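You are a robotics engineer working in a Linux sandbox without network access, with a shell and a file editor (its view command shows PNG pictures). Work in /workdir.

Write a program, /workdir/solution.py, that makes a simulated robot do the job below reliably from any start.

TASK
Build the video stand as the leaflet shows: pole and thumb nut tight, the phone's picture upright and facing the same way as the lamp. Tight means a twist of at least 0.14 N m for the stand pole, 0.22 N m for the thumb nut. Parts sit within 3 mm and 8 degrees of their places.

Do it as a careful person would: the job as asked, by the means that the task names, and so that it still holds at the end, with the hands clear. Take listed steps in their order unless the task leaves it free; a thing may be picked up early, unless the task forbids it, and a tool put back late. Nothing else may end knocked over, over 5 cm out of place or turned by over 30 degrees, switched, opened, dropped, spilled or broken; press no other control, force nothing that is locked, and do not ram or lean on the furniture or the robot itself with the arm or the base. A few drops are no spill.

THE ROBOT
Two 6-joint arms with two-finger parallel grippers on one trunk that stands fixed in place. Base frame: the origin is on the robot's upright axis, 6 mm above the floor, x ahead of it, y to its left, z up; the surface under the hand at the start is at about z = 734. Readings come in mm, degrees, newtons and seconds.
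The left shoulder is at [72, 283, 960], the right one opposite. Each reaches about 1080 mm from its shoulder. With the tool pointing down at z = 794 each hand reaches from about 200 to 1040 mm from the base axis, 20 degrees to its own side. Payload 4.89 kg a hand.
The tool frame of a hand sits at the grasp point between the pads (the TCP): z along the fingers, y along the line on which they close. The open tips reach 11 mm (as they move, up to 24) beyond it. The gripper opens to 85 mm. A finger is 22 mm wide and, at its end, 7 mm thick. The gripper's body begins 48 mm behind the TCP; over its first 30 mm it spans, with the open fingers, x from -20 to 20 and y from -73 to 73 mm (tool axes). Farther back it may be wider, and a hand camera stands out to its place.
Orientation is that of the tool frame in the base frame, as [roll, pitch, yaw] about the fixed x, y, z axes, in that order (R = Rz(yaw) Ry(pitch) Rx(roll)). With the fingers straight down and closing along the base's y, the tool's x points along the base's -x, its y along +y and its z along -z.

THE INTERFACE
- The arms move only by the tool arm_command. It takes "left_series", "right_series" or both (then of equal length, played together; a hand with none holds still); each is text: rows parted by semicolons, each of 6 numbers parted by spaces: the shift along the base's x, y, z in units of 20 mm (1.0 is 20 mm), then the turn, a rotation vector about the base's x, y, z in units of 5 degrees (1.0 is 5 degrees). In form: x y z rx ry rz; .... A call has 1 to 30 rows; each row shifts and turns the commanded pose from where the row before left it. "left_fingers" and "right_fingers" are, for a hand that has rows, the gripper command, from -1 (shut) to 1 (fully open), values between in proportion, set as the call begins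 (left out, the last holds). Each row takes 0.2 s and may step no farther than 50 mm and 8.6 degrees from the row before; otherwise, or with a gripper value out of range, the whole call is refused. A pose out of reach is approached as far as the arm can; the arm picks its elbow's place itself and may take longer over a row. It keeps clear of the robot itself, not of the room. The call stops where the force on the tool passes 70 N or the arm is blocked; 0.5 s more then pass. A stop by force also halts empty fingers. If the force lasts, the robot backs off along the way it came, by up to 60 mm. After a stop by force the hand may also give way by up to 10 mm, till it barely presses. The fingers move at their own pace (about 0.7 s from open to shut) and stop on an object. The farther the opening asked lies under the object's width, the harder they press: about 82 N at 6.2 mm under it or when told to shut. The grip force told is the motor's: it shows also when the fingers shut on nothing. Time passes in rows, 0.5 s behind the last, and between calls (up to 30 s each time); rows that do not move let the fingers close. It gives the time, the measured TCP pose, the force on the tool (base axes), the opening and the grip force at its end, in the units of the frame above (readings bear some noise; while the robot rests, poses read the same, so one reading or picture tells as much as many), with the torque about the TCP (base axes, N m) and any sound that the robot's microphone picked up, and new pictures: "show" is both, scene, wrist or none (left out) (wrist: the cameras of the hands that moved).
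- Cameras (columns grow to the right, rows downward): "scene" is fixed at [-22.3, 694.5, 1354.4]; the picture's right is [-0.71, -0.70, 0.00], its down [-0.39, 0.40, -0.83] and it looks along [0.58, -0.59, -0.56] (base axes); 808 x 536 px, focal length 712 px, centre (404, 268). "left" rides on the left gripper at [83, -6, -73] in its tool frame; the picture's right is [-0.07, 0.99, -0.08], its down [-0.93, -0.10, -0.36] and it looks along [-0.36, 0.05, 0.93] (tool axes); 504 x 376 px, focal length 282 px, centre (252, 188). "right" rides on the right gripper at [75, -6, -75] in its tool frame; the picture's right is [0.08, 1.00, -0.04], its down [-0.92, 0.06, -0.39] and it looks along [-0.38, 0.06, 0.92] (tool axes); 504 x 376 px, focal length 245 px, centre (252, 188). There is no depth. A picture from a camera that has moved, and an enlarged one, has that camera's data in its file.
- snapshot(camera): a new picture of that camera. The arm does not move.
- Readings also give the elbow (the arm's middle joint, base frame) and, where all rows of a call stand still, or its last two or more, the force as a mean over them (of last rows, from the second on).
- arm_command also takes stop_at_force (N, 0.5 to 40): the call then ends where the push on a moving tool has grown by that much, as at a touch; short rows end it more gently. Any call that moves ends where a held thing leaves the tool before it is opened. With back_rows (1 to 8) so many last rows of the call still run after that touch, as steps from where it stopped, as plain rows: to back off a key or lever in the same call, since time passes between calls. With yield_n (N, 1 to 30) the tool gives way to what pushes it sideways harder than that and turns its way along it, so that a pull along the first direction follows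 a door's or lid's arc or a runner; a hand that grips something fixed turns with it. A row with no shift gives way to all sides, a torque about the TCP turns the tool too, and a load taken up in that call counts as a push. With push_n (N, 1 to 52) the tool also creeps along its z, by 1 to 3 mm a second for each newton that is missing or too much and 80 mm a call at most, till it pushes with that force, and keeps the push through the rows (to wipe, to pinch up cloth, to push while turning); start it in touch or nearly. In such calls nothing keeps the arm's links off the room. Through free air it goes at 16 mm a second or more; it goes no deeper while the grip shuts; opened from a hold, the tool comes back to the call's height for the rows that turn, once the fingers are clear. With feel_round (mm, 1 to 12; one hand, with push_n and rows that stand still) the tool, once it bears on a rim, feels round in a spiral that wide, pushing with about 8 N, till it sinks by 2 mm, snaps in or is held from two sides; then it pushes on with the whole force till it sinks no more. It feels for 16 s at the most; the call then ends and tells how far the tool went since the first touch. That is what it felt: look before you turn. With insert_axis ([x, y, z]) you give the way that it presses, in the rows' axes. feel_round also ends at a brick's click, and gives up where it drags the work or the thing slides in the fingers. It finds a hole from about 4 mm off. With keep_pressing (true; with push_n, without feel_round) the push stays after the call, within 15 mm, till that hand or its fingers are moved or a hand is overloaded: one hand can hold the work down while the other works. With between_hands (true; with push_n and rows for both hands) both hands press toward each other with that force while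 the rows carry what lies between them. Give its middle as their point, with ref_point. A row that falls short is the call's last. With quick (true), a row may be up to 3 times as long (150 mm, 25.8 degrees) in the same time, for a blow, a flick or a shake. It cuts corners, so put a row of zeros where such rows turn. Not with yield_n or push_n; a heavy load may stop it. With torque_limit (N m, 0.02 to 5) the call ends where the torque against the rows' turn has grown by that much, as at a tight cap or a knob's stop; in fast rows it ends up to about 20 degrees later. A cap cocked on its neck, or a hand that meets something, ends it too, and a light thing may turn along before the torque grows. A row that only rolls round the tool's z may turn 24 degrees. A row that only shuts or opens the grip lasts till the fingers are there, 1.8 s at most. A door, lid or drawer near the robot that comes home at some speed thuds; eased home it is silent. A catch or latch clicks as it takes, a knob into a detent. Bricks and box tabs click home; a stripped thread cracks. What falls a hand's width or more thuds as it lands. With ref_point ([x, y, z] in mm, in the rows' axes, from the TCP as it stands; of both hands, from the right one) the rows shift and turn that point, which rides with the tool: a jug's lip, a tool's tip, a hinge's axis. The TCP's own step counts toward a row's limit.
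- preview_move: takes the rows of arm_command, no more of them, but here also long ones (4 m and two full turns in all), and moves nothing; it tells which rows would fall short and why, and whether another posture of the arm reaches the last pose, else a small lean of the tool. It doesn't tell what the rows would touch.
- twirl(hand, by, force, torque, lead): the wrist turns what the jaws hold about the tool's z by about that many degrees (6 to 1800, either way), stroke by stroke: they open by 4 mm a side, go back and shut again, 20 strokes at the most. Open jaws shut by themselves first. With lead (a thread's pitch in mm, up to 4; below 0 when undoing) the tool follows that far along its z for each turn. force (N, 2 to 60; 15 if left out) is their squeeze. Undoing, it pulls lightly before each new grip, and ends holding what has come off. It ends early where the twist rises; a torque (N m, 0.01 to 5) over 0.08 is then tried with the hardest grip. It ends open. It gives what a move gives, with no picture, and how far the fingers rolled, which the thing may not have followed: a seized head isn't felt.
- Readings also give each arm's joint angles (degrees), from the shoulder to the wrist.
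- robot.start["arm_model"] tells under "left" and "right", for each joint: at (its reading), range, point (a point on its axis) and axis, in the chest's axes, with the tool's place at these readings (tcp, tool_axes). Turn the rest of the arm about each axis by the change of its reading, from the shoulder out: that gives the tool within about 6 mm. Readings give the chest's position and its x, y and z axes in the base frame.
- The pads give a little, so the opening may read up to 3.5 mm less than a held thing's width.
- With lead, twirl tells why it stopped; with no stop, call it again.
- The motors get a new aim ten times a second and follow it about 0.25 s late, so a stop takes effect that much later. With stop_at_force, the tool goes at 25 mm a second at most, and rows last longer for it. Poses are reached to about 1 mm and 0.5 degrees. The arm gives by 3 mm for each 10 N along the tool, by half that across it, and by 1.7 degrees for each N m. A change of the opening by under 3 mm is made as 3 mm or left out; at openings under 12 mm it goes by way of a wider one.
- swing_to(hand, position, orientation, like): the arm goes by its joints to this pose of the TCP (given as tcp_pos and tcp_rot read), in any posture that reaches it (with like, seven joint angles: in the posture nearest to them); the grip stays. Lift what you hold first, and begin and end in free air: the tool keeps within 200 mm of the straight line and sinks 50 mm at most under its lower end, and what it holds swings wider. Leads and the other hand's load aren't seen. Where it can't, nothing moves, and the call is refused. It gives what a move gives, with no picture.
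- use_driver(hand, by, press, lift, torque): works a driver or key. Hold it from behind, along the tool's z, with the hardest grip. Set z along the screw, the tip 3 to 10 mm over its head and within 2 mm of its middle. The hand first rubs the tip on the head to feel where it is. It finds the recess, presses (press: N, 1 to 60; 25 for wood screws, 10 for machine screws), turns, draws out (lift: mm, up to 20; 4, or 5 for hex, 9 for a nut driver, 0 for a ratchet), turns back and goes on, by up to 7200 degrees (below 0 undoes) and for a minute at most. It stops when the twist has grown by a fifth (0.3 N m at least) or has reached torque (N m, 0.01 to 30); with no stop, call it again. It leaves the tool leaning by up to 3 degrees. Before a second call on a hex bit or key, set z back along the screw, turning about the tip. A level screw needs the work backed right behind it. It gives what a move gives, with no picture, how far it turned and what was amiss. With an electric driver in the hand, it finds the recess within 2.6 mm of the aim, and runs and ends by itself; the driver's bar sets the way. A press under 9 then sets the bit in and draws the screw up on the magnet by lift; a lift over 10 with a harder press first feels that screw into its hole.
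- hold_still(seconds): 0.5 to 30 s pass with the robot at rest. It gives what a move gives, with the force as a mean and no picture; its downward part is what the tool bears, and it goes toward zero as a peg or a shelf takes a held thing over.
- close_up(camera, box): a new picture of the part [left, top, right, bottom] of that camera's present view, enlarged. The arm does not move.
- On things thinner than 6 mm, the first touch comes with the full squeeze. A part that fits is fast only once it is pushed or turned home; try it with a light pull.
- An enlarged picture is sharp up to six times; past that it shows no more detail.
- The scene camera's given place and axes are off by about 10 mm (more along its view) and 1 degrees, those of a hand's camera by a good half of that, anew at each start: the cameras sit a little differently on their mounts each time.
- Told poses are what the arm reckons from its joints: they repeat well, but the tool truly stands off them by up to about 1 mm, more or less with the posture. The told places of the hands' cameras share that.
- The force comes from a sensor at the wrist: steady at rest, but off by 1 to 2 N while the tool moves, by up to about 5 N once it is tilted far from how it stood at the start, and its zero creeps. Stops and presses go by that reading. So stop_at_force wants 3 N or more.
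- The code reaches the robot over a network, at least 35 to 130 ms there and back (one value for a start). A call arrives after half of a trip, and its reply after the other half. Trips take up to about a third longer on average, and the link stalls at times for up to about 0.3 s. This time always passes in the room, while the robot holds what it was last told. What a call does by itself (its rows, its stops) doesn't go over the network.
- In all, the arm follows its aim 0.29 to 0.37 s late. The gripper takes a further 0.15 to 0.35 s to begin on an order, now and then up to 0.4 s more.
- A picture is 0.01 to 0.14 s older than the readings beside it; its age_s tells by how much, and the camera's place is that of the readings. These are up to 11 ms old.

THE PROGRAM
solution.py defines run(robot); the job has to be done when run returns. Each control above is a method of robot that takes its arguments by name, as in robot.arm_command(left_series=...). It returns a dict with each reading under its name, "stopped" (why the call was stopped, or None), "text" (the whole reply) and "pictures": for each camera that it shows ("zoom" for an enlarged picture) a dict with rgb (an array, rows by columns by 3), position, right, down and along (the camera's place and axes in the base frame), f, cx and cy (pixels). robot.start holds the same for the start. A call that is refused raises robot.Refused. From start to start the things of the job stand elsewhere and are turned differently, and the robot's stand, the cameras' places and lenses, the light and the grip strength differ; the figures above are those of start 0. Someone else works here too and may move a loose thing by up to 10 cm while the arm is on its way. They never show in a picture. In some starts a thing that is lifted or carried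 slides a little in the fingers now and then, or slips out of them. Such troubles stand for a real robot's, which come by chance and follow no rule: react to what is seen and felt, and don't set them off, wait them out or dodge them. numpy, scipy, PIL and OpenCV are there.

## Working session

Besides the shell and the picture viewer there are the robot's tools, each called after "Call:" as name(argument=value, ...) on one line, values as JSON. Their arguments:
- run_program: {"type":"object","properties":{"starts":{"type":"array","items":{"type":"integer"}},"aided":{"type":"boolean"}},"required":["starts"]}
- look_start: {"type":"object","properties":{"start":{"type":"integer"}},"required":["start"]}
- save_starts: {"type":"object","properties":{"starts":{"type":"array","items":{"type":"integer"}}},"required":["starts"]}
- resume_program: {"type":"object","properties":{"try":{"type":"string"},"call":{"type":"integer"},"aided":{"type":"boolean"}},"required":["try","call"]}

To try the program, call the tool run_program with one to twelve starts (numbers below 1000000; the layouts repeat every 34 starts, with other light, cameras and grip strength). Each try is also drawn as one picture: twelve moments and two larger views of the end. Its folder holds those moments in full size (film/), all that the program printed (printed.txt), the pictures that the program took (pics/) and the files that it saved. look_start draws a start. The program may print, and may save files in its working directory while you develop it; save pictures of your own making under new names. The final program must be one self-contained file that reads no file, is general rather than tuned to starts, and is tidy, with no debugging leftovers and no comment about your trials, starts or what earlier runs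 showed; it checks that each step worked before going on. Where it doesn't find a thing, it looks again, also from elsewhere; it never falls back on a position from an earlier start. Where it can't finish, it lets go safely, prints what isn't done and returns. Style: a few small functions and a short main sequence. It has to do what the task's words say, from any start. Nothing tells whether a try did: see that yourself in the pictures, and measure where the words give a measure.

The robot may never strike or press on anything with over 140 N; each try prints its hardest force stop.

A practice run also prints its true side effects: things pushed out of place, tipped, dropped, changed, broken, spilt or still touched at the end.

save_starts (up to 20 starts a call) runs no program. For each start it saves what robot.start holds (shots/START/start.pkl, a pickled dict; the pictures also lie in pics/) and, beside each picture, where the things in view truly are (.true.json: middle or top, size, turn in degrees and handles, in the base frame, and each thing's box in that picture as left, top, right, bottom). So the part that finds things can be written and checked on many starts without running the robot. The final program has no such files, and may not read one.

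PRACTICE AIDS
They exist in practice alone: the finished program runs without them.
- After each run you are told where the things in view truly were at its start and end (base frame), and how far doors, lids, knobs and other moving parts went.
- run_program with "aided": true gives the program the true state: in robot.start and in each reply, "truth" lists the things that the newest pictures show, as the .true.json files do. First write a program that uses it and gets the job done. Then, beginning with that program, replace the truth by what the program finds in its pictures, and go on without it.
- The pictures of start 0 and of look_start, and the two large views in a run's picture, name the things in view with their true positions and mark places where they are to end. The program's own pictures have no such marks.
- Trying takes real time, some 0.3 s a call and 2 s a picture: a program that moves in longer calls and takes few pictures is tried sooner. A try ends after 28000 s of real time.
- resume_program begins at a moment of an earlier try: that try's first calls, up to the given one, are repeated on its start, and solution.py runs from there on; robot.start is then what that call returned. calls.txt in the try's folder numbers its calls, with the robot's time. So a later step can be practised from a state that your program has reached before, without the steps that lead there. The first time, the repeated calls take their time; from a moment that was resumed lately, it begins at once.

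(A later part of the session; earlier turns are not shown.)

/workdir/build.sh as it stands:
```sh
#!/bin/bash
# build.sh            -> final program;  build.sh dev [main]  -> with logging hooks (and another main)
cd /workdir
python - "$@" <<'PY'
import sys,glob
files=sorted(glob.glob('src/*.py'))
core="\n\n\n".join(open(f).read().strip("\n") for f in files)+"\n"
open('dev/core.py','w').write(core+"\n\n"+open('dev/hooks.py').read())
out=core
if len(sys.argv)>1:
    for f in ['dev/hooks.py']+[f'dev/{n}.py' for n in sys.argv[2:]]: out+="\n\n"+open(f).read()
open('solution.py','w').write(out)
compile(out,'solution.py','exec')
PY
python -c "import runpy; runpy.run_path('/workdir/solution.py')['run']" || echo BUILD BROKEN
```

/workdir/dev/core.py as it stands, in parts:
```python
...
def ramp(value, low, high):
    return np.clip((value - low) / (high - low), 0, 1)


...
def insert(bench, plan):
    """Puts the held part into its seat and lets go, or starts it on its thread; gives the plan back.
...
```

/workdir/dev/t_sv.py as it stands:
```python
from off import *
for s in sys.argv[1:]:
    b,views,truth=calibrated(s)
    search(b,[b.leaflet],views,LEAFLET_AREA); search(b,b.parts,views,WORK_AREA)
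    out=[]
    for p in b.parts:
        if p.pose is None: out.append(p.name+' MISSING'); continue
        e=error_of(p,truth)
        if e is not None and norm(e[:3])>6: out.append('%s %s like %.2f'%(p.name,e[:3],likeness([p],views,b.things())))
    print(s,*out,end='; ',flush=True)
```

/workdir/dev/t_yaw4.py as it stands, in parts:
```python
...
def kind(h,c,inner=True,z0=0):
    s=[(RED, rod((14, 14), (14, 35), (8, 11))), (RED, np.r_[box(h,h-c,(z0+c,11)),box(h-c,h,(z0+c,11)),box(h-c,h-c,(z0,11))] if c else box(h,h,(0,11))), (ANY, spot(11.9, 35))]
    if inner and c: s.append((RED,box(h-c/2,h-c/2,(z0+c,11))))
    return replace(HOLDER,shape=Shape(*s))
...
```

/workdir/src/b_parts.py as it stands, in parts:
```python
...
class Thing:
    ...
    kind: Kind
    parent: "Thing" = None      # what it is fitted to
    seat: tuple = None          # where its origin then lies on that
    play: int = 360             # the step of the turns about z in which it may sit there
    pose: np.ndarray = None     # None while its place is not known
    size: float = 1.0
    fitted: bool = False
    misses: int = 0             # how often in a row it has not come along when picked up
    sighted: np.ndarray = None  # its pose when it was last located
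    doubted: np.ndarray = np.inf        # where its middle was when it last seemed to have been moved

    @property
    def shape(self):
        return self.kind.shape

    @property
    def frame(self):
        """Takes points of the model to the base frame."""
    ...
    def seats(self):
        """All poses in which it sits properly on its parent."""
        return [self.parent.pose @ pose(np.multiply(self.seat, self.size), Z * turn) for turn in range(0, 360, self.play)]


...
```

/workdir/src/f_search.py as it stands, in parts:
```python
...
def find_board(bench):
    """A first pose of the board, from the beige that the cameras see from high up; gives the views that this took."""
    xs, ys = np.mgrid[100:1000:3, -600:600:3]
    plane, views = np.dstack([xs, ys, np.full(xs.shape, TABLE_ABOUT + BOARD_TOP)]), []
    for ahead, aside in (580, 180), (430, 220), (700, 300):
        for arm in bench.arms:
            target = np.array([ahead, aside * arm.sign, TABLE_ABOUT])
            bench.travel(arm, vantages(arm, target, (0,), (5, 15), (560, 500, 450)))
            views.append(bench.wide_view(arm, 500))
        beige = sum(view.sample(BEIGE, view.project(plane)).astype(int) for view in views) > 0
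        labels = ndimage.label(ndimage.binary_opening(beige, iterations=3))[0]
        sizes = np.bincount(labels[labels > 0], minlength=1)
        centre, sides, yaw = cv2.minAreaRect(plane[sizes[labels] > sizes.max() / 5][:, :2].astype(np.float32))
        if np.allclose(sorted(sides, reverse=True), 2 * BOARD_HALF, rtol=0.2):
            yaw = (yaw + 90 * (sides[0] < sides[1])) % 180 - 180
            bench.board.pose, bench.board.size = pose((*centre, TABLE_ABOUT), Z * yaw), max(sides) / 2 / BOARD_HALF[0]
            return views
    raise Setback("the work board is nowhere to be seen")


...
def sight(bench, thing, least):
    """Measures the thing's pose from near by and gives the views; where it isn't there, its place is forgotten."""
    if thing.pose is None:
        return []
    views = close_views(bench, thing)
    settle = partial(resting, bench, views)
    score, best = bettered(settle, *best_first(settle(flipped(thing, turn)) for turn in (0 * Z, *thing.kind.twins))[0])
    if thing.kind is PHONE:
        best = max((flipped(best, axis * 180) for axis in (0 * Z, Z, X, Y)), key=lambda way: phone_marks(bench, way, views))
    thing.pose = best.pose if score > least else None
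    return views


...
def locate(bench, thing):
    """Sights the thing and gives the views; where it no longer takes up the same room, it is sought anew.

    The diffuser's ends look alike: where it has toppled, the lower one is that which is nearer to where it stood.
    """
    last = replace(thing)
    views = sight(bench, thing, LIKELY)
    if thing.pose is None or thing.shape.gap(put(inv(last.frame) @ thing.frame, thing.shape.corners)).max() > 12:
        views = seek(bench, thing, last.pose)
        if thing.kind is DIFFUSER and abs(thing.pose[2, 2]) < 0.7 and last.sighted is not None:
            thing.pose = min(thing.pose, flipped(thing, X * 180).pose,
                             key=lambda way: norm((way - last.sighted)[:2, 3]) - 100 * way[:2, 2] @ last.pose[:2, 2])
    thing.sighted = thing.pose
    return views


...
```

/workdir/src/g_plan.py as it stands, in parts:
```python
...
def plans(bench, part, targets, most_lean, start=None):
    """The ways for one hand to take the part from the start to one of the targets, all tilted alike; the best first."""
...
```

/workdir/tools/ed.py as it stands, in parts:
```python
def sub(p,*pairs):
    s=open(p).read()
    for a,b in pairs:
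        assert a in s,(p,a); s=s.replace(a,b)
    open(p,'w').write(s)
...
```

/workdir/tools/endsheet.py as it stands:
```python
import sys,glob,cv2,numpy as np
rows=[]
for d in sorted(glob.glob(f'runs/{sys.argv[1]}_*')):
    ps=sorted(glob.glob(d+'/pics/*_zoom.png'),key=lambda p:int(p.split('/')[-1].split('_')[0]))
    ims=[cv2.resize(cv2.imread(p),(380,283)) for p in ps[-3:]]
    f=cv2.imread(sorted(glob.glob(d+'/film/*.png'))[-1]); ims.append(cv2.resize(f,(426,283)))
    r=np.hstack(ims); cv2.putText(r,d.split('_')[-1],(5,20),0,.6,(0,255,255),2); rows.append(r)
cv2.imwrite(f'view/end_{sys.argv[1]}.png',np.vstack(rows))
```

```bash
cd /workdir && python - <<'E'
import sys
sys.path.insert(0,'tools')
from ed import sub
sub('src/b_parts.py',('''    sighted: np.ndarray = None  # its pose when it was last located
''','''    sighted: np.ndarray = None  # its pose when it was last seen lying
'''))
sub('src/f_search.py',('''    thing.sighted = thing.pose
    return views
''','''    return views
'''),('''    thing.pose = best.pose if score > least else None
    return views''','''    thing.pose = thing.sighted = best.pose if score > least else None
    return views'''))
E
cat src/g_plan.py; cat dev/par.sh
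```

```text
# ---------------------------------------------------------------- choosing a grip

APPROACH = 35       # the straight last stretch to a grip, and the first one away from it
MEETING = 500, 0, 1060      # where one hand passes a part to the other


@dataclass
class Plan:
    arm: Arm
    hold: np.ndarray        # the part's pose in the tool frame
    target: np.ndarray      # the pose that the part is to get
    grip: Grip
    width: float
    cost: float

    @property
    def opening(self):
        return wide_enough(self.width)


def wide_enough(width):
    return min(round(width) + 10, OPEN)


def lean(tool):
    return angle_between(tool[:3, 2], -Z)


def holds(part, target, most_lean):
    """The ways to hold the part both as it lies and at the target, as (cost, grip, hold); the plainest first."""
    found = []
    for rank, grip in enumerate(part.kind.grips):
        for yaw, flip, pitch, depth in product(grip.yaws, (-90, 90), range(0, 360, 15), grip.depths):
            tool = (pose(np.multiply(grip.point, part.size), X * grip.roll) @ pose(turn=Z * (yaw + flip))
                    @ pose(turn=Y * pitch) @ pose(Z * (depth * part.size - tip_reach(grip.width * part.size))))
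            taking, leaving = lean(part.pose @ tool), lean(target @ tool)
            if taking < 70 and leaving < most_lean and (abs(tool[1, 2]) > 0.99 or not grip.flush):
                cost = (taking / 30) ** 2 + (leaving / 30) ** 2 + leaving / 30 + 0.5 * rank + 0.7 * grip.depths.index(depth)
                found.append((cost + 4 * abs((part.pose @ tool)[2, 1]), grip, inv(tool)))
    return sorted(found, key=lambda item: item[0])


def strain(space, arm, hand, tool, lift):
    """The cost of working at this pose: it grows as the room shrinks and the arm twists, and is infinite where it can't."""
    stations = [tool, tool @ pose(-Z * APPROACH / 2), tool @ pose(-Z * APPROACH), pose(Z * lift) @ tool]
    room = space.beside(hand, tool) if space.under(hand, tool) > 0.8 else 0
    joints = arm.solve(tool) if room > 1 else None
    if joints is None or space.round_links(arm, joints) < 18:
        return np.inf
    room = min(room, *(space.beside(hand, station) for station in stations[1:]))
    for station in stations[2:]:
        there = arm.solve(station, joints) if room > 1 and not arm.avoids(station) else None
        if there is None or not space.bench.other(arm).can_yield(arm, station, there):
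            return np.inf
    return 12 / min(room, 12) - 1 + (joints[6] / 150) ** 4 + ((joints[5] - 90) / 60) ** 4 + ramp(-arm.sign * tool[1, 3], -100, 300)


def plans(bench, part, targets, most_lean, start=None):
    """The ways for one hand to take the part from the start to one of the targets, all tilted alike; the best first."""
    space, found, known = Space(bench, bench.things(part)), [], {}
    part = part if start is None else replace(part, pose=start)

    def cost_at(arm, width, tool):
        key = arm.side, width, tuple((tool * (30, 30, 30, 1)).round().ravel())
        if key not in known:
            known[key] = strain(space, arm, hand_shape(round(width), wide_enough(width)), tool, part.kind.depth + 15)
        return known[key]
    for plain, grip, hold in holds(part, targets[0], most_lean):
        while found and found[0].cost <= plain:
            yield found.pop(0)
        width = grip.width * part.size
        if hand_shape(round(width) + 4).gap(put(hold, part.shape.cloud * part.size)).min() < 0:
            continue
        for arm, target in product(bench.arms, targets):
            cost = plain + cost_at(arm, width, part.pose @ inv(hold))
            if cost < np.inf:
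                cost += cost_at(arm, width, target @ inv(hold))
            if cost < np.inf:
                found.append(Plan(arm, hold, target, grip, width, cost + norm(turn_between(part.pose, target)) / 900))
        found.sort(key=lambda plan: plan.cost)
    yield from found


def direct_plan(bench, part, seats, start=None):
    """The best way to take the part straight to a seat, or None; what has a thread is held along its axis."""
    return next(plans(bench, part, seats, 3 if part.kind.torque else 50, start), None)


def free_places(bench, part, attitude):
    """Poses for the part, tilted as given, at a few roomy places on the board."""
    places = put(bench.board.frame, np.mgrid[-280:281:20, -100:101:20, BOARD_TOP:BOARD_TOP + 1].reshape(3, -1).T)
    room = KDTree(Space(bench, bench.things()).points[:, :2]).query(places[:, :2])[0] - part.shape.radius
    worth = room.clip(max=50) - norm(places[:, :2] - (540, part.middle[1] / 2), axis=1) / 12
    chosen = []
    for place in places[np.argsort(-worth)]:
        if len(chosen) < 3 and all(norm(place - other) > 80 for other in chosen):
            chosen.append(place)
    corners = put(attitude, part.shape.corners * part.size)
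    underside = np.r_[corners[:, :2].mean(0), corners[:, 2].min()]
    return [pose(place, Z * turn) @ pose(-underside) @ attitude for place in chosen for turn in range(0, 360, 45)]


def moving_plan(bench, part, attitude):
    """A way to set the part down at a roomy place, tilted as given, or None; one that keeps its tilt is turned onward."""
    turns = [(place, turn_between(part.pose, place)) for place in free_places(bench, part, attitude)]
    return next(plans(bench, part, [place for place, turn in turns if max(turn[2], norm(turn[:2])) > 60], 70), None)


def staging_plan(bench, part, seats, attitude):
    """A way to set the part down, tilted as given, where it can then be taken straight to a seat, or None."""
    ways = islice(plans(bench, part, free_places(bench, part, attitude), 70), 120)
    firsts = {id(plan.target): plan for plan in reversed(list(ways))}
    return next((plan for plan in sorted(firsts.values(), key=lambda plan: plan.cost)
                 if direct_plan(bench, part, seats, plan.target)), None)


def share_part(first, second):
    """Whether two hands can hold the part together, and either can come or go meanwhile."""
    a, b = (hand_shape(round(plan.width), plan.opening) for plan in (first, second))
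    between = first.hold @ inv(second.hold)
    return first.arm is not second.arm and between[2, 2] < 0.3 and all(
        a.gap(put(pose(Z * leaving) @ between @ pose(-Z * coming), b.cloud)).min() > 4
        for leaving, coming in [(0, 0), (APPROACH, 0), (0, APPROACH)])


def relay_plans(bench, part, seats):
    """A way for one hand to hold the part out, and one for the other to take it from there to a seat, or None."""
    takings = islice(plans(bench, part, [part.pose], 50), 40)
    leavings = [plan for seat in seats[:2] for plan in islice(plans(bench, part, [seat], 3 if part.kind.torque else 20, seat), 20)]
    space = Space(bench, bench.things(part))
    for first, second in sorted(product(takings, leavings), key=lambda pair: pair[0].cost + pair[1].cost):
        if share_part(first, second):
            a, b = first.hold[2, :3], second.hold[2, :3]
            even = Rotation.align_vectors([Y * first.arm.sign, -Z], [b - a, a + b + 1e-3])[0].as_rotvec(degrees=True)
            for roll in 0, -25, 25:
                meeting = pose(MEETING, Y * roll) @ pose(turn=even) @ pose(-part.shape.middle)
                if all(strain(space, plan.arm, hand_shape(plan.opening), meeting @ inv(plan.hold) @ pose(-Z * back), 0) < 7
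                       for plan in (first, second) for back in (0, APPROACH)):
                    return replace(first, target=meeting), second
    return None


def free_shifts(bench, part):
    """The shifts by which the part can slide, clear of other things and of the table's edges; into the most room first."""
    space, points = Space(bench, bench.things(part)), put(part.frame, thinned(part.shape.cloud, 80))
    from_above, corners = KDTree(space.points[:, :2]), put(part.frame, part.shape.corners)
    heightened = Shape((ANY, np.r_[corners, corners + 10 * Z]))

    def room(shift):
        inside = BOARD_HALF + (40, 15) - np.abs(put(inv(bench.board.frame), part.middle + shift)[:2] - (0, 35))
        return np.array([*inside, *(gap(heightened, pose(shift)) for gap in (space.beside, space.under))])

    def cost(shift):
        drop = (bench.height(points + shift) - bench.height(points)).max()
        return 2 * drop + norm(shift) / 10 - from_above.query((points + shift)[:, :2])[0].clip(max=70).mean()
    least = room(0 * X).clip(max=0) - 1
    bearings = heading(bench.board.pose) + np.arange(0, 360, 18)
    shifts = [put(pose(turn=Z * bearing), X * length) for length in (30, 60, 90) for bearing in bearings]
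    return sorted((shift for shift in shifts if all((room(shift * k / 6) > least).all() for k in range(6, 0, -1))), key=cost)


def pushes(part, shift, slants, aside):
    """Tool poses with the shut tips just behind the part, aside from its middle by that share of its half width.

    There are none where the tips would only graze it, or where their backs would climb onto a thin plate.
    """
    course = pose(part.middle, Z * np.degrees(np.arctan2(shift[1], shift[0])))
    (along, across, up), corners = put(inv(course) @ part.frame, part.shape.cloud).T, hand_shape(0).corners
    lane, level = np.interp(aside, (-1, 1), (across.min(), across.max())), up.min() + np.clip(0.45 * np.ptp(up), 3, 5)
    met, rear = (along[np.abs(across - lane) < within].min() for within in (7, 12))
    bearings = 90, -90, 120, -120, 150, -150, 180, 60, -60, 30, -30, 0
    for bearing, gap, slant, roll in product(bearings, (14, 10), slants, range(0, 360, 90)):
        climbs = part.kind is DIFFUSER and abs(bearing) < 90 and roll % 180
        if met < 0.4 * along.min() and (slant or not roll) and not climbs:
            attitude = pose(turn=Z * bearing) @ pose(turn=Y * (180 - slant)) @ pose(turn=Z * roll)
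            tips = put(attitude, corners[corners[:, 2] > 0])
            yield course @ pose((rear - gap, lane, level) - tips[tips[:, 2] < tips[:, 2].min() + 0.5].mean(0)) @ attitude


def shoving_plan(bench, part):
    """A way to push the part to where it can be taken, or else into more room, as (arm, tool, shift), or None."""
    hand, everything, space = hand_shape(0), Space(bench, bench.things()), Space(bench, bench.things(part))
    places = [(shift, pose(0.8 * shift) @ part.pose) for shift in free_shifts(bench, part)]
    shifts = [(shift, not any(plans(bench, part, [place], 70, place))) for shift, place in places]
    ways = product(((0,), (25, 45, 60)), (0, 0.6, -0.6, 1, -1), shifts)
    for slants, aside, (shift, _) in sorted(ways, key=lambda way: way[2][1]):
        for tool in pushes(part, shift, slants, aside):
            if all(space.beside(hand, pose(shift * k / 6) @ tool) > 2 for k in range(7)):
                for arm in bench.arms:
                    if strain(everything, arm, hand, tool, 0) + strain(space, arm, hand, pose(shift) @ tool, 0) < 16:
                        return arm, tool, shift
    return None


def roomiest(bench, bar):
    """The bar's seats that leave the most room over the loose parts, with its front towards the robot if it may be."""
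    loose = [(KDTree(put(thing.frame, thing.shape.cloud)[:, :2]), min(thing.shape.radius / 30, 2))
             for thing in bench.things(bench.board, bar) if not thing.fitted]
    outline = np.r_[bar.shape.cloud, CRADLE.shape.cloud + (*BAR_SOCKETS[2], 0)][::9] * bar.size

    def crowding(seat):
        return norm(turn_between(seat, bench.board.pose)) / 300 + sum(
            weight * ramp(tree.query(put(seat, outline)[:, :2])[0].min(), 60, 0) ** 2 for tree, weight in loose)
    return sorted(bar.seats(), key=crowding)[:2]
#!/bin/bash
# par.sh script args... : splits the args over two processes
cd /workdir/dev; export OMP_NUM_THREADS=1 OPENBLAS_NUM_THREADS=1; s=$1; shift; a=(); b=(); i=0
for x in "$@"; do if (( i++ % 2 )); then b+=($x); else a+=($x); fi; done
python $s "${a[@]}" > /tmp/a.txt 2>&1 & python $s "${b[@]}" > /tmp/b.txt 2>&1; wait; cat /tmp/a.txt /tmp/b.txt
```

```bash
cd /workdir && grep -n "sighted" src/*.py && python - <<'E'
import sys
sys.path.insert(0,'tools')
from ed import sub
sub('src/g_plan.py',('''    return 12 / min(room, 12) - 1 + (joints[6] / 150) ** 4 + ((joints[5] - 90) / 60) ** 4 + ramp(-arm.sign * tool[1, 3], -100, 300)
''','''    twist = (joints[6] / 150) ** 4 + ((joints[5] - 90) / 60) ** 4
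    return 12 / min(room, 12) - 1 + twist + ramp(-arm.sign * tool[1, 3], -100, 300)
'''),('''    takings = islice(plans(bench, part, [part.pose], 50), 40)
    leavings = [plan for seat in seats[:2] for plan in islice(plans(bench, part, [seat], 3 if part.kind.torque else 20, seat), 20)]
''','''    takings, most_lean = islice(plans(bench, part, [part.pose], 50), 40), 3 if part.kind.torque else 20
    leavings = [plan for seat in seats[:2] for plan in islice(plans(bench, part, [seat], most_lean, seat), 20)]
'''))
E
./build.sh; awk 'length>130{print FILENAME": "FNR": "length}' src/*.py; time dev/par.sh t_sv.py 0 1 2 3 4 8 9 10 16 21 24 33
```

```text
src/b_parts.py:120:    sighted: np.ndarray = None  # its pose when it was last seen lying
src/f_search.py:194:    thing.pose = thing.sighted = best.pose if score > least else None
src/f_search.py:224:        if thing.kind is DIFFUSER and abs(thing.pose[2, 2]) < 0.7 and last.sighted is not None:
src/f_search.py:226:                             key=lambda way: norm((way - last.sighted)[:2, 3]) - 100 * way[:2, 2] @ last.pose[:2, 2])
Still running in the background as job /tmp/bash_jobs.1000/274dee8b8666 (pid 21487).
```

```bash
cd /workdir && cat /tmp/bash_jobs.1000/274dee8b8666/stdout /tmp/bash_jobs.1000/274dee8b8666/stderr; time timeout 500 dev/par.sh fake.py 1 2 | tail -20
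```

```text
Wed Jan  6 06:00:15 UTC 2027
src/b_parts.py:120:    sighted: np.ndarray = None  # its pose when it was last seen lying
src/f_search.py:194:    thing.pose = thing.sighted = best.pose if score > least else None
src/f_search.py:224:        if thing.kind is DIFFUSER and abs(thing.pose[2, 2]) < 0.7 and last.sighted is not None:
src/f_search.py:226:                             key=lambda way: norm((way - last.sighted)[:2, 3]) - 100 * way[:2, 2] @ last.pose[:2, 2])
0; 2; 4; 9; 16; 24; 1; 3; 8; 10; 21; 33; 
real	11m16.732s
user	22m10.929s
sys	0m3.399s
1: ffuser l15.4 45/45 DOWN l2.8 3/0; | faults 0
2:  riser l1.5 0/0 DOWN l7.8 45/45; o lamp l1.6 19/19 DOWN RELAY l0.2 4/67 r1.4 68/0; | faults 0
real	0m38.176s
user	1m8.638s
sys	0m0.279s
```

```bash
cd /workdir && ./build.sh && cp solution.py dev/final_v5.py && wc -l solution.py && grep -n "truth\|open(" solution.py | head
```

```text
1942 solution.py
```

Call:
run_program(starts=[603794,215824,63873,487049,609212])

```text
start 603794: the program ran to its end; ended at 1579 s after 773 calls; force stops 0; side effects: none; picture: runs/077_start603794/film.png
truly, at the start (base frame, mm): stand foot middle [595.0, 80.0, 774.0], turned -101.0 degrees; cross bar middle [479.0, 60.0, 766.0], turned 101.0 degrees; riser middle [641.0, 198.0, 779.0], turned -54.0 degrees; riser middle [675.0, -122.0, 779.0], turned 87.0 degrees; phone cradle middle [734.0, 308.0, 764.0], turned -76.0 degrees; demo phone middle [619.0, -129.0, 790.0], turned 86.0 degrees; video lamp middle [615.0, 271.0, 789.0], turned -125.0 degrees; amber diffuser middle [448.0, -85.0, 787.0], turned -89.0 degrees; lamp battery middle [386.0, -94.0, 776.0], turned -8.0 degrees; microphone holder middle [463.0, -296.0, 766.0], turned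 77.0 degrees; microphone middle [544.0, -304.0, 780.0], turned 60.0 degrees; windscreen middle [514.0, -90.0, 778.0]; stand pole middle [383.0, 293.0, 763.0], turned -125.0 degrees; thumb nut middle [509.0, 237.0, 768.0], turned 112.0 degrees; beige work board middle [547.0, 73.0, 761.0], turned -89.0 degrees; video stand leaflet middle [888.0, 60.0, 882.0], turned -90.0 degrees
truly, at the end (base frame, mm): stand foot middle [596.0, 80.0, 774.0], turned -102.0 degrees; cross bar middle [581.0, 69.0, 838.0], turned -52.0 degrees; riser middle [537.0, 158.0, 852.0], turned -52.0 degrees; riser middle [657.0, 3.0, 852.0], turned 126.0 degrees; phone cradle middle [561.0, 53.0, 848.0], turned -52.0 degrees; demo phone middle [561.0, 53.0, 880.0], turned -52.0 degrees; video lamp middle [540.0, 161.0, 888.0], turned -52.0 degrees; amber diffuser middle [531.0, 153.0, 901.0], turned -52.0 degrees; lamp battery middle [548.0, 167.0, 902.0], turned 128.0 degrees; microphone holder middle [657.0, 3.0, 876.0], turned 34.0 degrees; microphone middle [657.0, 3.0, 906.0], turned 68.0 degrees; windscreen middle [657.0, 3.0, 929.0]; stand pole middle [596.0, 80.0, 815.0], turned -167.0 degrees; thumb nut middle [596.0, 80.0, 851.0], turned -14.0 degrees
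The stand pole is in its place.
The cross bar is in its place.
The thumb nut is in its place.
The lamp's riser is in its place.
The microphone's riser is in its place.
The phone cradle is in its place.
The microphone holder is in its place.
The video lamp is in its place.
The microphone is in its place.
The amber diffuser is in its place.
Trying again: the lamp battery is not fast in its place.
The lamp battery is in its place.
The windscreen is in its place.
The demo phone is in its place.
The amber diffuser is in its place.
The lamp battery is in its place.
The windscreen is in its place.
The demo phone is in its place.
The video stand is built.

start 215824: the program ran to its end; ended at 2102 s after 1078 calls; force stops 0; side effects: none; picture: runs/077_start215824/film.png
truly, at the start (base frame, mm): stand foot middle [651.0, 21.0, 758.0], turned -100.0 degrees; cross bar middle [530.0, 31.0, 751.0], turned 35.0 degrees; riser middle [587.0, -224.0, 764.0], turned 103.0 degrees; riser middle [465.0, -344.0, 753.0], turned -172.0 degrees; phone cradle middle [790.0, 175.0, 749.0], turned 62.0 degrees; demo phone middle [657.0, -192.0, 775.0], turned 82.0 degrees; video lamp middle [558.0, 396.0, 762.0], turned 62.0 degrees; amber diffuser middle [479.0, -107.0, 772.0], turned -98.0 degrees; lamp battery middle [539.0, -217.0, 772.0], turned -21.0 degrees; microphone holder middle [435.0, -247.0, 761.0], turned 40.0 degrees; microphone middle [505.0, 302.0, 775.0], turned -90.0 degrees; windscreen middle [780.0, -154.0, 751.0]; stand pole middle [595.0, 261.0, 757.0], turned -116.0 degrees; thumb nut middle [637.0, 129.0, 753.0], turned 82.0 degrees; beige work board middle [599.0, 33.0, 746.0], turned -98.0 degrees
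truly, at the end (base frame, mm): stand foot middle [652.0, 21.0, 758.0], turned -96.0 degrees; cross bar middle [641.0, 6.0, 822.0], turned -35.0 degrees; riser middle [573.0, 78.0, 835.0], turned 145.0 degrees; riser middle [732.0, -35.0, 835.0], turned -125.0 degrees; phone cradle middle [627.0, -15.0, 832.0], turned -35.0 degrees; demo phone middle [626.0, -15.0, 863.0], turned -35.0 degrees; video lamp middle [576.0, 81.0, 871.0], turned -35.0 degrees; amber diffuser middle [569.0, 71.0, 884.0], turned 145.0 degrees; lamp battery middle [582.0, 89.0, 885.0], turned -35.0 degrees; microphone holder middle [732.0, -35.0, 859.0], turned 56.0 degrees; microphone middle [732.0, -34.0, 889.0], turned -129.0 degrees; windscreen middle [732.0, -34.0, 912.0]; stand pole middle [652.0, 21.0, 799.0], turned -152.0 degrees; thumb nut middle [652.0, 21.0, 835.0], turned 171.0 degrees
Trying again: the stand pole is no longer where it was.
The stand pole is in its place.
The cross bar is in its place.
The thumb nut is in its place.
The lamp's riser is in its place.
The microphone's riser is in its place.
The phone cradle is in its place.
The microphone holder is in its place.
Trying again: the video lamp slipped out of the fingers.
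The video lamp is in its place.
Trying again: the microphone slipped out of the fingers.
The microphone is in its place.
The amber diffuser is in its place.
Trying again: the lamp battery slipped out of the fingers.
The lamp battery is in its place.
The windscreen is in its place.
The demo phone is in its place.
The amber diffuser is in its place.
The lamp battery is in its place.
The windscreen is in its place.
The demo phone is in its place.
The video stand is built.

start 63873: the program ran to its end; ended at 1661 s after 790 calls; force stops 0; side effects: none; picture: runs/077_start63873/film.png
truly, at the start (base frame, mm): stand foot middle [513.0, 41.0, 774.0], turned -113.0 degrees; cross bar middle [397.0, 40.0, 766.0], turned 97.0 degrees; riser middle [659.0, 269.0, 768.0], turned 4.0 degrees; riser middle [438.0, -275.0, 780.0], turned 158.0 degrees; phone cradle middle [644.0, 17.0, 757.0], turned -105.0 degrees; demo phone middle [542.0, -200.0, 791.0], turned 86.0 degrees; video lamp middle [562.0, 263.0, 790.0], turned -112.0 degrees; amber diffuser middle [345.0, -124.0, 788.0], turned -94.0 degrees; lamp battery middle [521.0, -105.0, 789.0], turned -27.0 degrees; microphone holder middle [295.0, 22.0, 765.0], turned -49.0 degrees; microphone middle [510.0, -61.0, 792.0], turned 165.0 degrees; windscreen middle [619.0, -251.0, 766.0]; stand pole middle [518.0, 433.0, 761.0], turned -57.0 degrees; thumb nut middle [633.0, 193.0, 759.0], turned -119.0 degrees; beige work board middle [463.0, 34.0, 761.0], turned -94.0 degrees; video stand leaflet middle [808.0, 56.0, 881.0], turned -86.0 degrees
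truly, at the end (base frame, mm): stand foot middle [512.0, 41.0, 774.0], turned -123.0 degrees; cross bar middle [498.0, 56.0, 842.0], turned -138.0 degrees; riser middle [435.0, -29.0, 856.0], turned -49.0 degrees; riser middle [589.0, 110.0, 856.0], turned 132.0 degrees; phone cradle middle [480.0, 76.0, 852.0], turned -138.0 degrees; demo phone middle [480.0, 76.0, 886.0], turned -138.0 degrees; video lamp middle [592.0, 107.0, 894.0], turned -138.0 degrees; amber diffuser middle [584.0, 116.0, 908.0], turned -138.0 degrees; lamp battery middle [599.0, 99.0, 909.0], turned -138.0 degrees; microphone holder middle [435.0, -29.0, 882.0], turned -51.0 degrees; microphone middle [435.0, -29.0, 913.0], turned 146.0 degrees; windscreen middle [435.0, -29.0, 939.0]; stand pole middle [512.0, 41.0, 818.0], turned -89.0 degrees; thumb nut middle [512.0, 41.0, 856.0], turned 95.0 degrees
The stand pole is in its place.
The cross bar is in its place.
The thumb nut is in its place.
The lamp's riser is in its place.
The microphone's riser is in its place.
The phone cradle is in its place.
The microphone holder is in its place.
The video lamp is in its place.
The microphone is in its place.
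The amber diffuser is in its place.
The lamp battery is in its place.
The windscreen is in its place.
The demo phone is in its place.
The amber diffuser is in its place.
The lamp battery is in its place.
The windscreen is in its place.
The demo phone is in its place.
The video stand is built.

start 487049: the program ran to its end; ended at 1650 s after 809 calls; force stops 0; side effects: none; picture: runs/077_start487049/film.png
truly, at the start (base frame, mm): stand foot middle [673.0, 106.0, 767.0], turned 163.0 degrees; cross bar middle [558.0, 63.0, 759.0], turned 85.0 degrees; riser middle [500.0, 256.0, 773.0], turned 61.0 degrees; riser middle [586.0, -243.0, 773.0], turned 158.0 degrees; phone cradle middle [830.0, 338.0, 757.0], turned -92.0 degrees; demo phone middle [710.0, -190.0, 785.0], turned 87.0 degrees; video lamp middle [669.0, 288.0, 783.0], turned -22.0 degrees; amber diffuser middle [509.0, -116.0, 782.0], turned -93.0 degrees; lamp battery middle [798.0, -109.0, 759.0], turned -42.0 degrees; microphone holder middle [526.0, -246.0, 771.0], turned -80.0 degrees; microphone middle [509.0, -213.0, 786.0], turned 113.0 degrees; windscreen middle [454.0, 10.0, 764.0]; stand pole middle [683.0, 192.0, 766.0], turned 80.0 degrees; thumb nut middle [511.0, 317.0, 761.0], turned -7.0 degrees; beige work board middle [627.0, 46.0, 754.0], turned -93.0 degrees
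truly, at the end (base frame, mm): stand foot middle [677.0, 107.0, 767.0], turned 164.0 degrees; cross bar middle [662.0, 122.0, 837.0], turned -135.0 degrees; riser middle [603.0, 33.0, 851.0], turned 45.0 degrees; riser middle [751.0, 182.0, 851.0], turned 135.0 degrees; phone cradle middle [643.0, 141.0, 847.0], turned -135.0 degrees; demo phone middle [643.0, 141.0, 881.0], turned -135.0 degrees; video lamp middle [754.0, 179.0, 889.0], turned -135.0 degrees; amber diffuser middle [745.0, 188.0, 904.0], turned 45.0 degrees; lamp battery middle [762.0, 172.0, 904.0], turned 45.0 degrees; microphone holder middle [603.0, 33.0, 877.0], turned -47.0 degrees; microphone middle [603.0, 33.0, 909.0], turned 113.0 degrees; windscreen middle [603.0, 33.0, 934.0]; stand pole middle [677.0, 107.0, 812.0], turned -27.0 degrees; thumb nut middle [677.0, 107.0, 851.0], turned 155.0 degrees
The stand pole is in its place.
The cross bar is in its place.
The thumb nut is in its place.
The lamp's riser is in its place.
The microphone's riser is in its place.
The phone cradle is in its place.
The microphone holder is in its place.
The video lamp is in its place.
The microphone is in its place.
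The amber diffuser is in its place.
Trying again: the lamp battery is no longer where it was.
The lamp battery is in its place.
The windscreen is in its place.
The demo phone is in its place.
The amber diffuser is in its place.
The lamp battery is in its place.
The windscreen is in its place.
The demo phone is in its place.
The video stand is built.

start 609212: the program ran to its end; ended at 1582 s after 788 calls; force stops 0; side effects: none; picture: runs/077_start609212/film.png
truly, at the start (base frame, mm): stand foot middle [535.0, 118.0, 760.0], turned -5.0 degrees; cross bar middle [389.0, 65.0, 752.0], turned 72.0 degrees; riser middle [510.0, 8.0, 765.0], turned -40.0 degrees; riser middle [441.0, -181.0, 765.0], turned -60.0 degrees; phone cradle middle [609.0, 438.0, 750.0], turned 50.0 degrees; demo phone middle [602.0, -112.0, 777.0], turned 98.0 degrees; video lamp middle [651.0, 191.0, 753.0], turned 6.0 degrees; amber diffuser middle [396.0, -77.0, 774.0], turned -82.0 degrees; lamp battery middle [640.0, 140.0, 763.0], turned 49.0 degrees; microphone holder middle [659.0, 69.0, 751.0], turned -36.0 degrees; microphone middle [504.0, -278.0, 766.0], turned -179.0 degrees; windscreen middle [419.0, -257.0, 752.0]; stand pole middle [294.0, 114.0, 747.0], turned 123.0 degrees; thumb nut middle [315.0, 320.0, 754.0], turned -149.0 degrees; beige work board middle [480.0, 100.0, 747.0], turned -82.0 degrees; video stand leaflet middle [822.0, 113.0, 867.0], turned -81.0 degrees
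truly, at the end (base frame, mm): stand foot middle [535.0, 118.0, 760.0], turned 10.0 degrees; cross bar middle [515.0, 114.0, 827.0], turned -79.0 degrees; riser middle [515.0, 218.0, 841.0], turned -78.0 degrees; riser middle [556.0, 17.0, 842.0], turned -79.0 degrees; phone cradle middle [489.0, 108.0, 838.0], turned -78.0 degrees; demo phone middle [489.0, 109.0, 871.0], turned -78.0 degrees; video lamp middle [519.0, 219.0, 879.0], turned -78.0 degrees; amber diffuser middle [507.0, 216.0, 893.0], turned -78.0 degrees; lamp battery middle [529.0, 221.0, 894.0], turned 102.0 degrees; microphone holder middle [556.0, 17.0, 867.0], turned -78.0 degrees; microphone middle [556.0, 17.0, 898.0], turned 178.0 degrees; windscreen middle [556.0, 17.0, 923.0]; stand pole middle [535.0, 118.0, 803.0], turned 16.0 degrees; thumb nut middle [535.0, 118.0, 841.0], turned 170.0 degrees
The stand pole is in its place.
The cross bar is in its place.
The thumb nut is in its place.
The lamp's riser is in its place.
The microphone's riser is in its place.
The phone cradle is in its place.
The microphone holder is in its place.
The video lamp is in its place.
The microphone is in its place.
The amber diffuser is in its place.
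The lamp battery is in its place.
The windscreen is in its place.
The demo phone is in its place.
The amber diffuser is in its place.
The lamp battery is in its place.
The windscreen is in its place.
The demo phone is in its place.
The video stand is built.
```

```bash
cd /workdir; python tools/endsheet.py 077; ls runs/077_start215824; cat runs/077_start215824/printed.txt | tail -8
```

```text
calls.txt
film
film.png
pics
printed.txt
solution.py
The lamp battery is in its place.
The windscreen is in its place.
The demo phone is in its place.
The amber diffuser is in its place.
The lamp battery is in its place.
The windscreen is in its place.
The demo phone is in its place.
The video stand is built.
```

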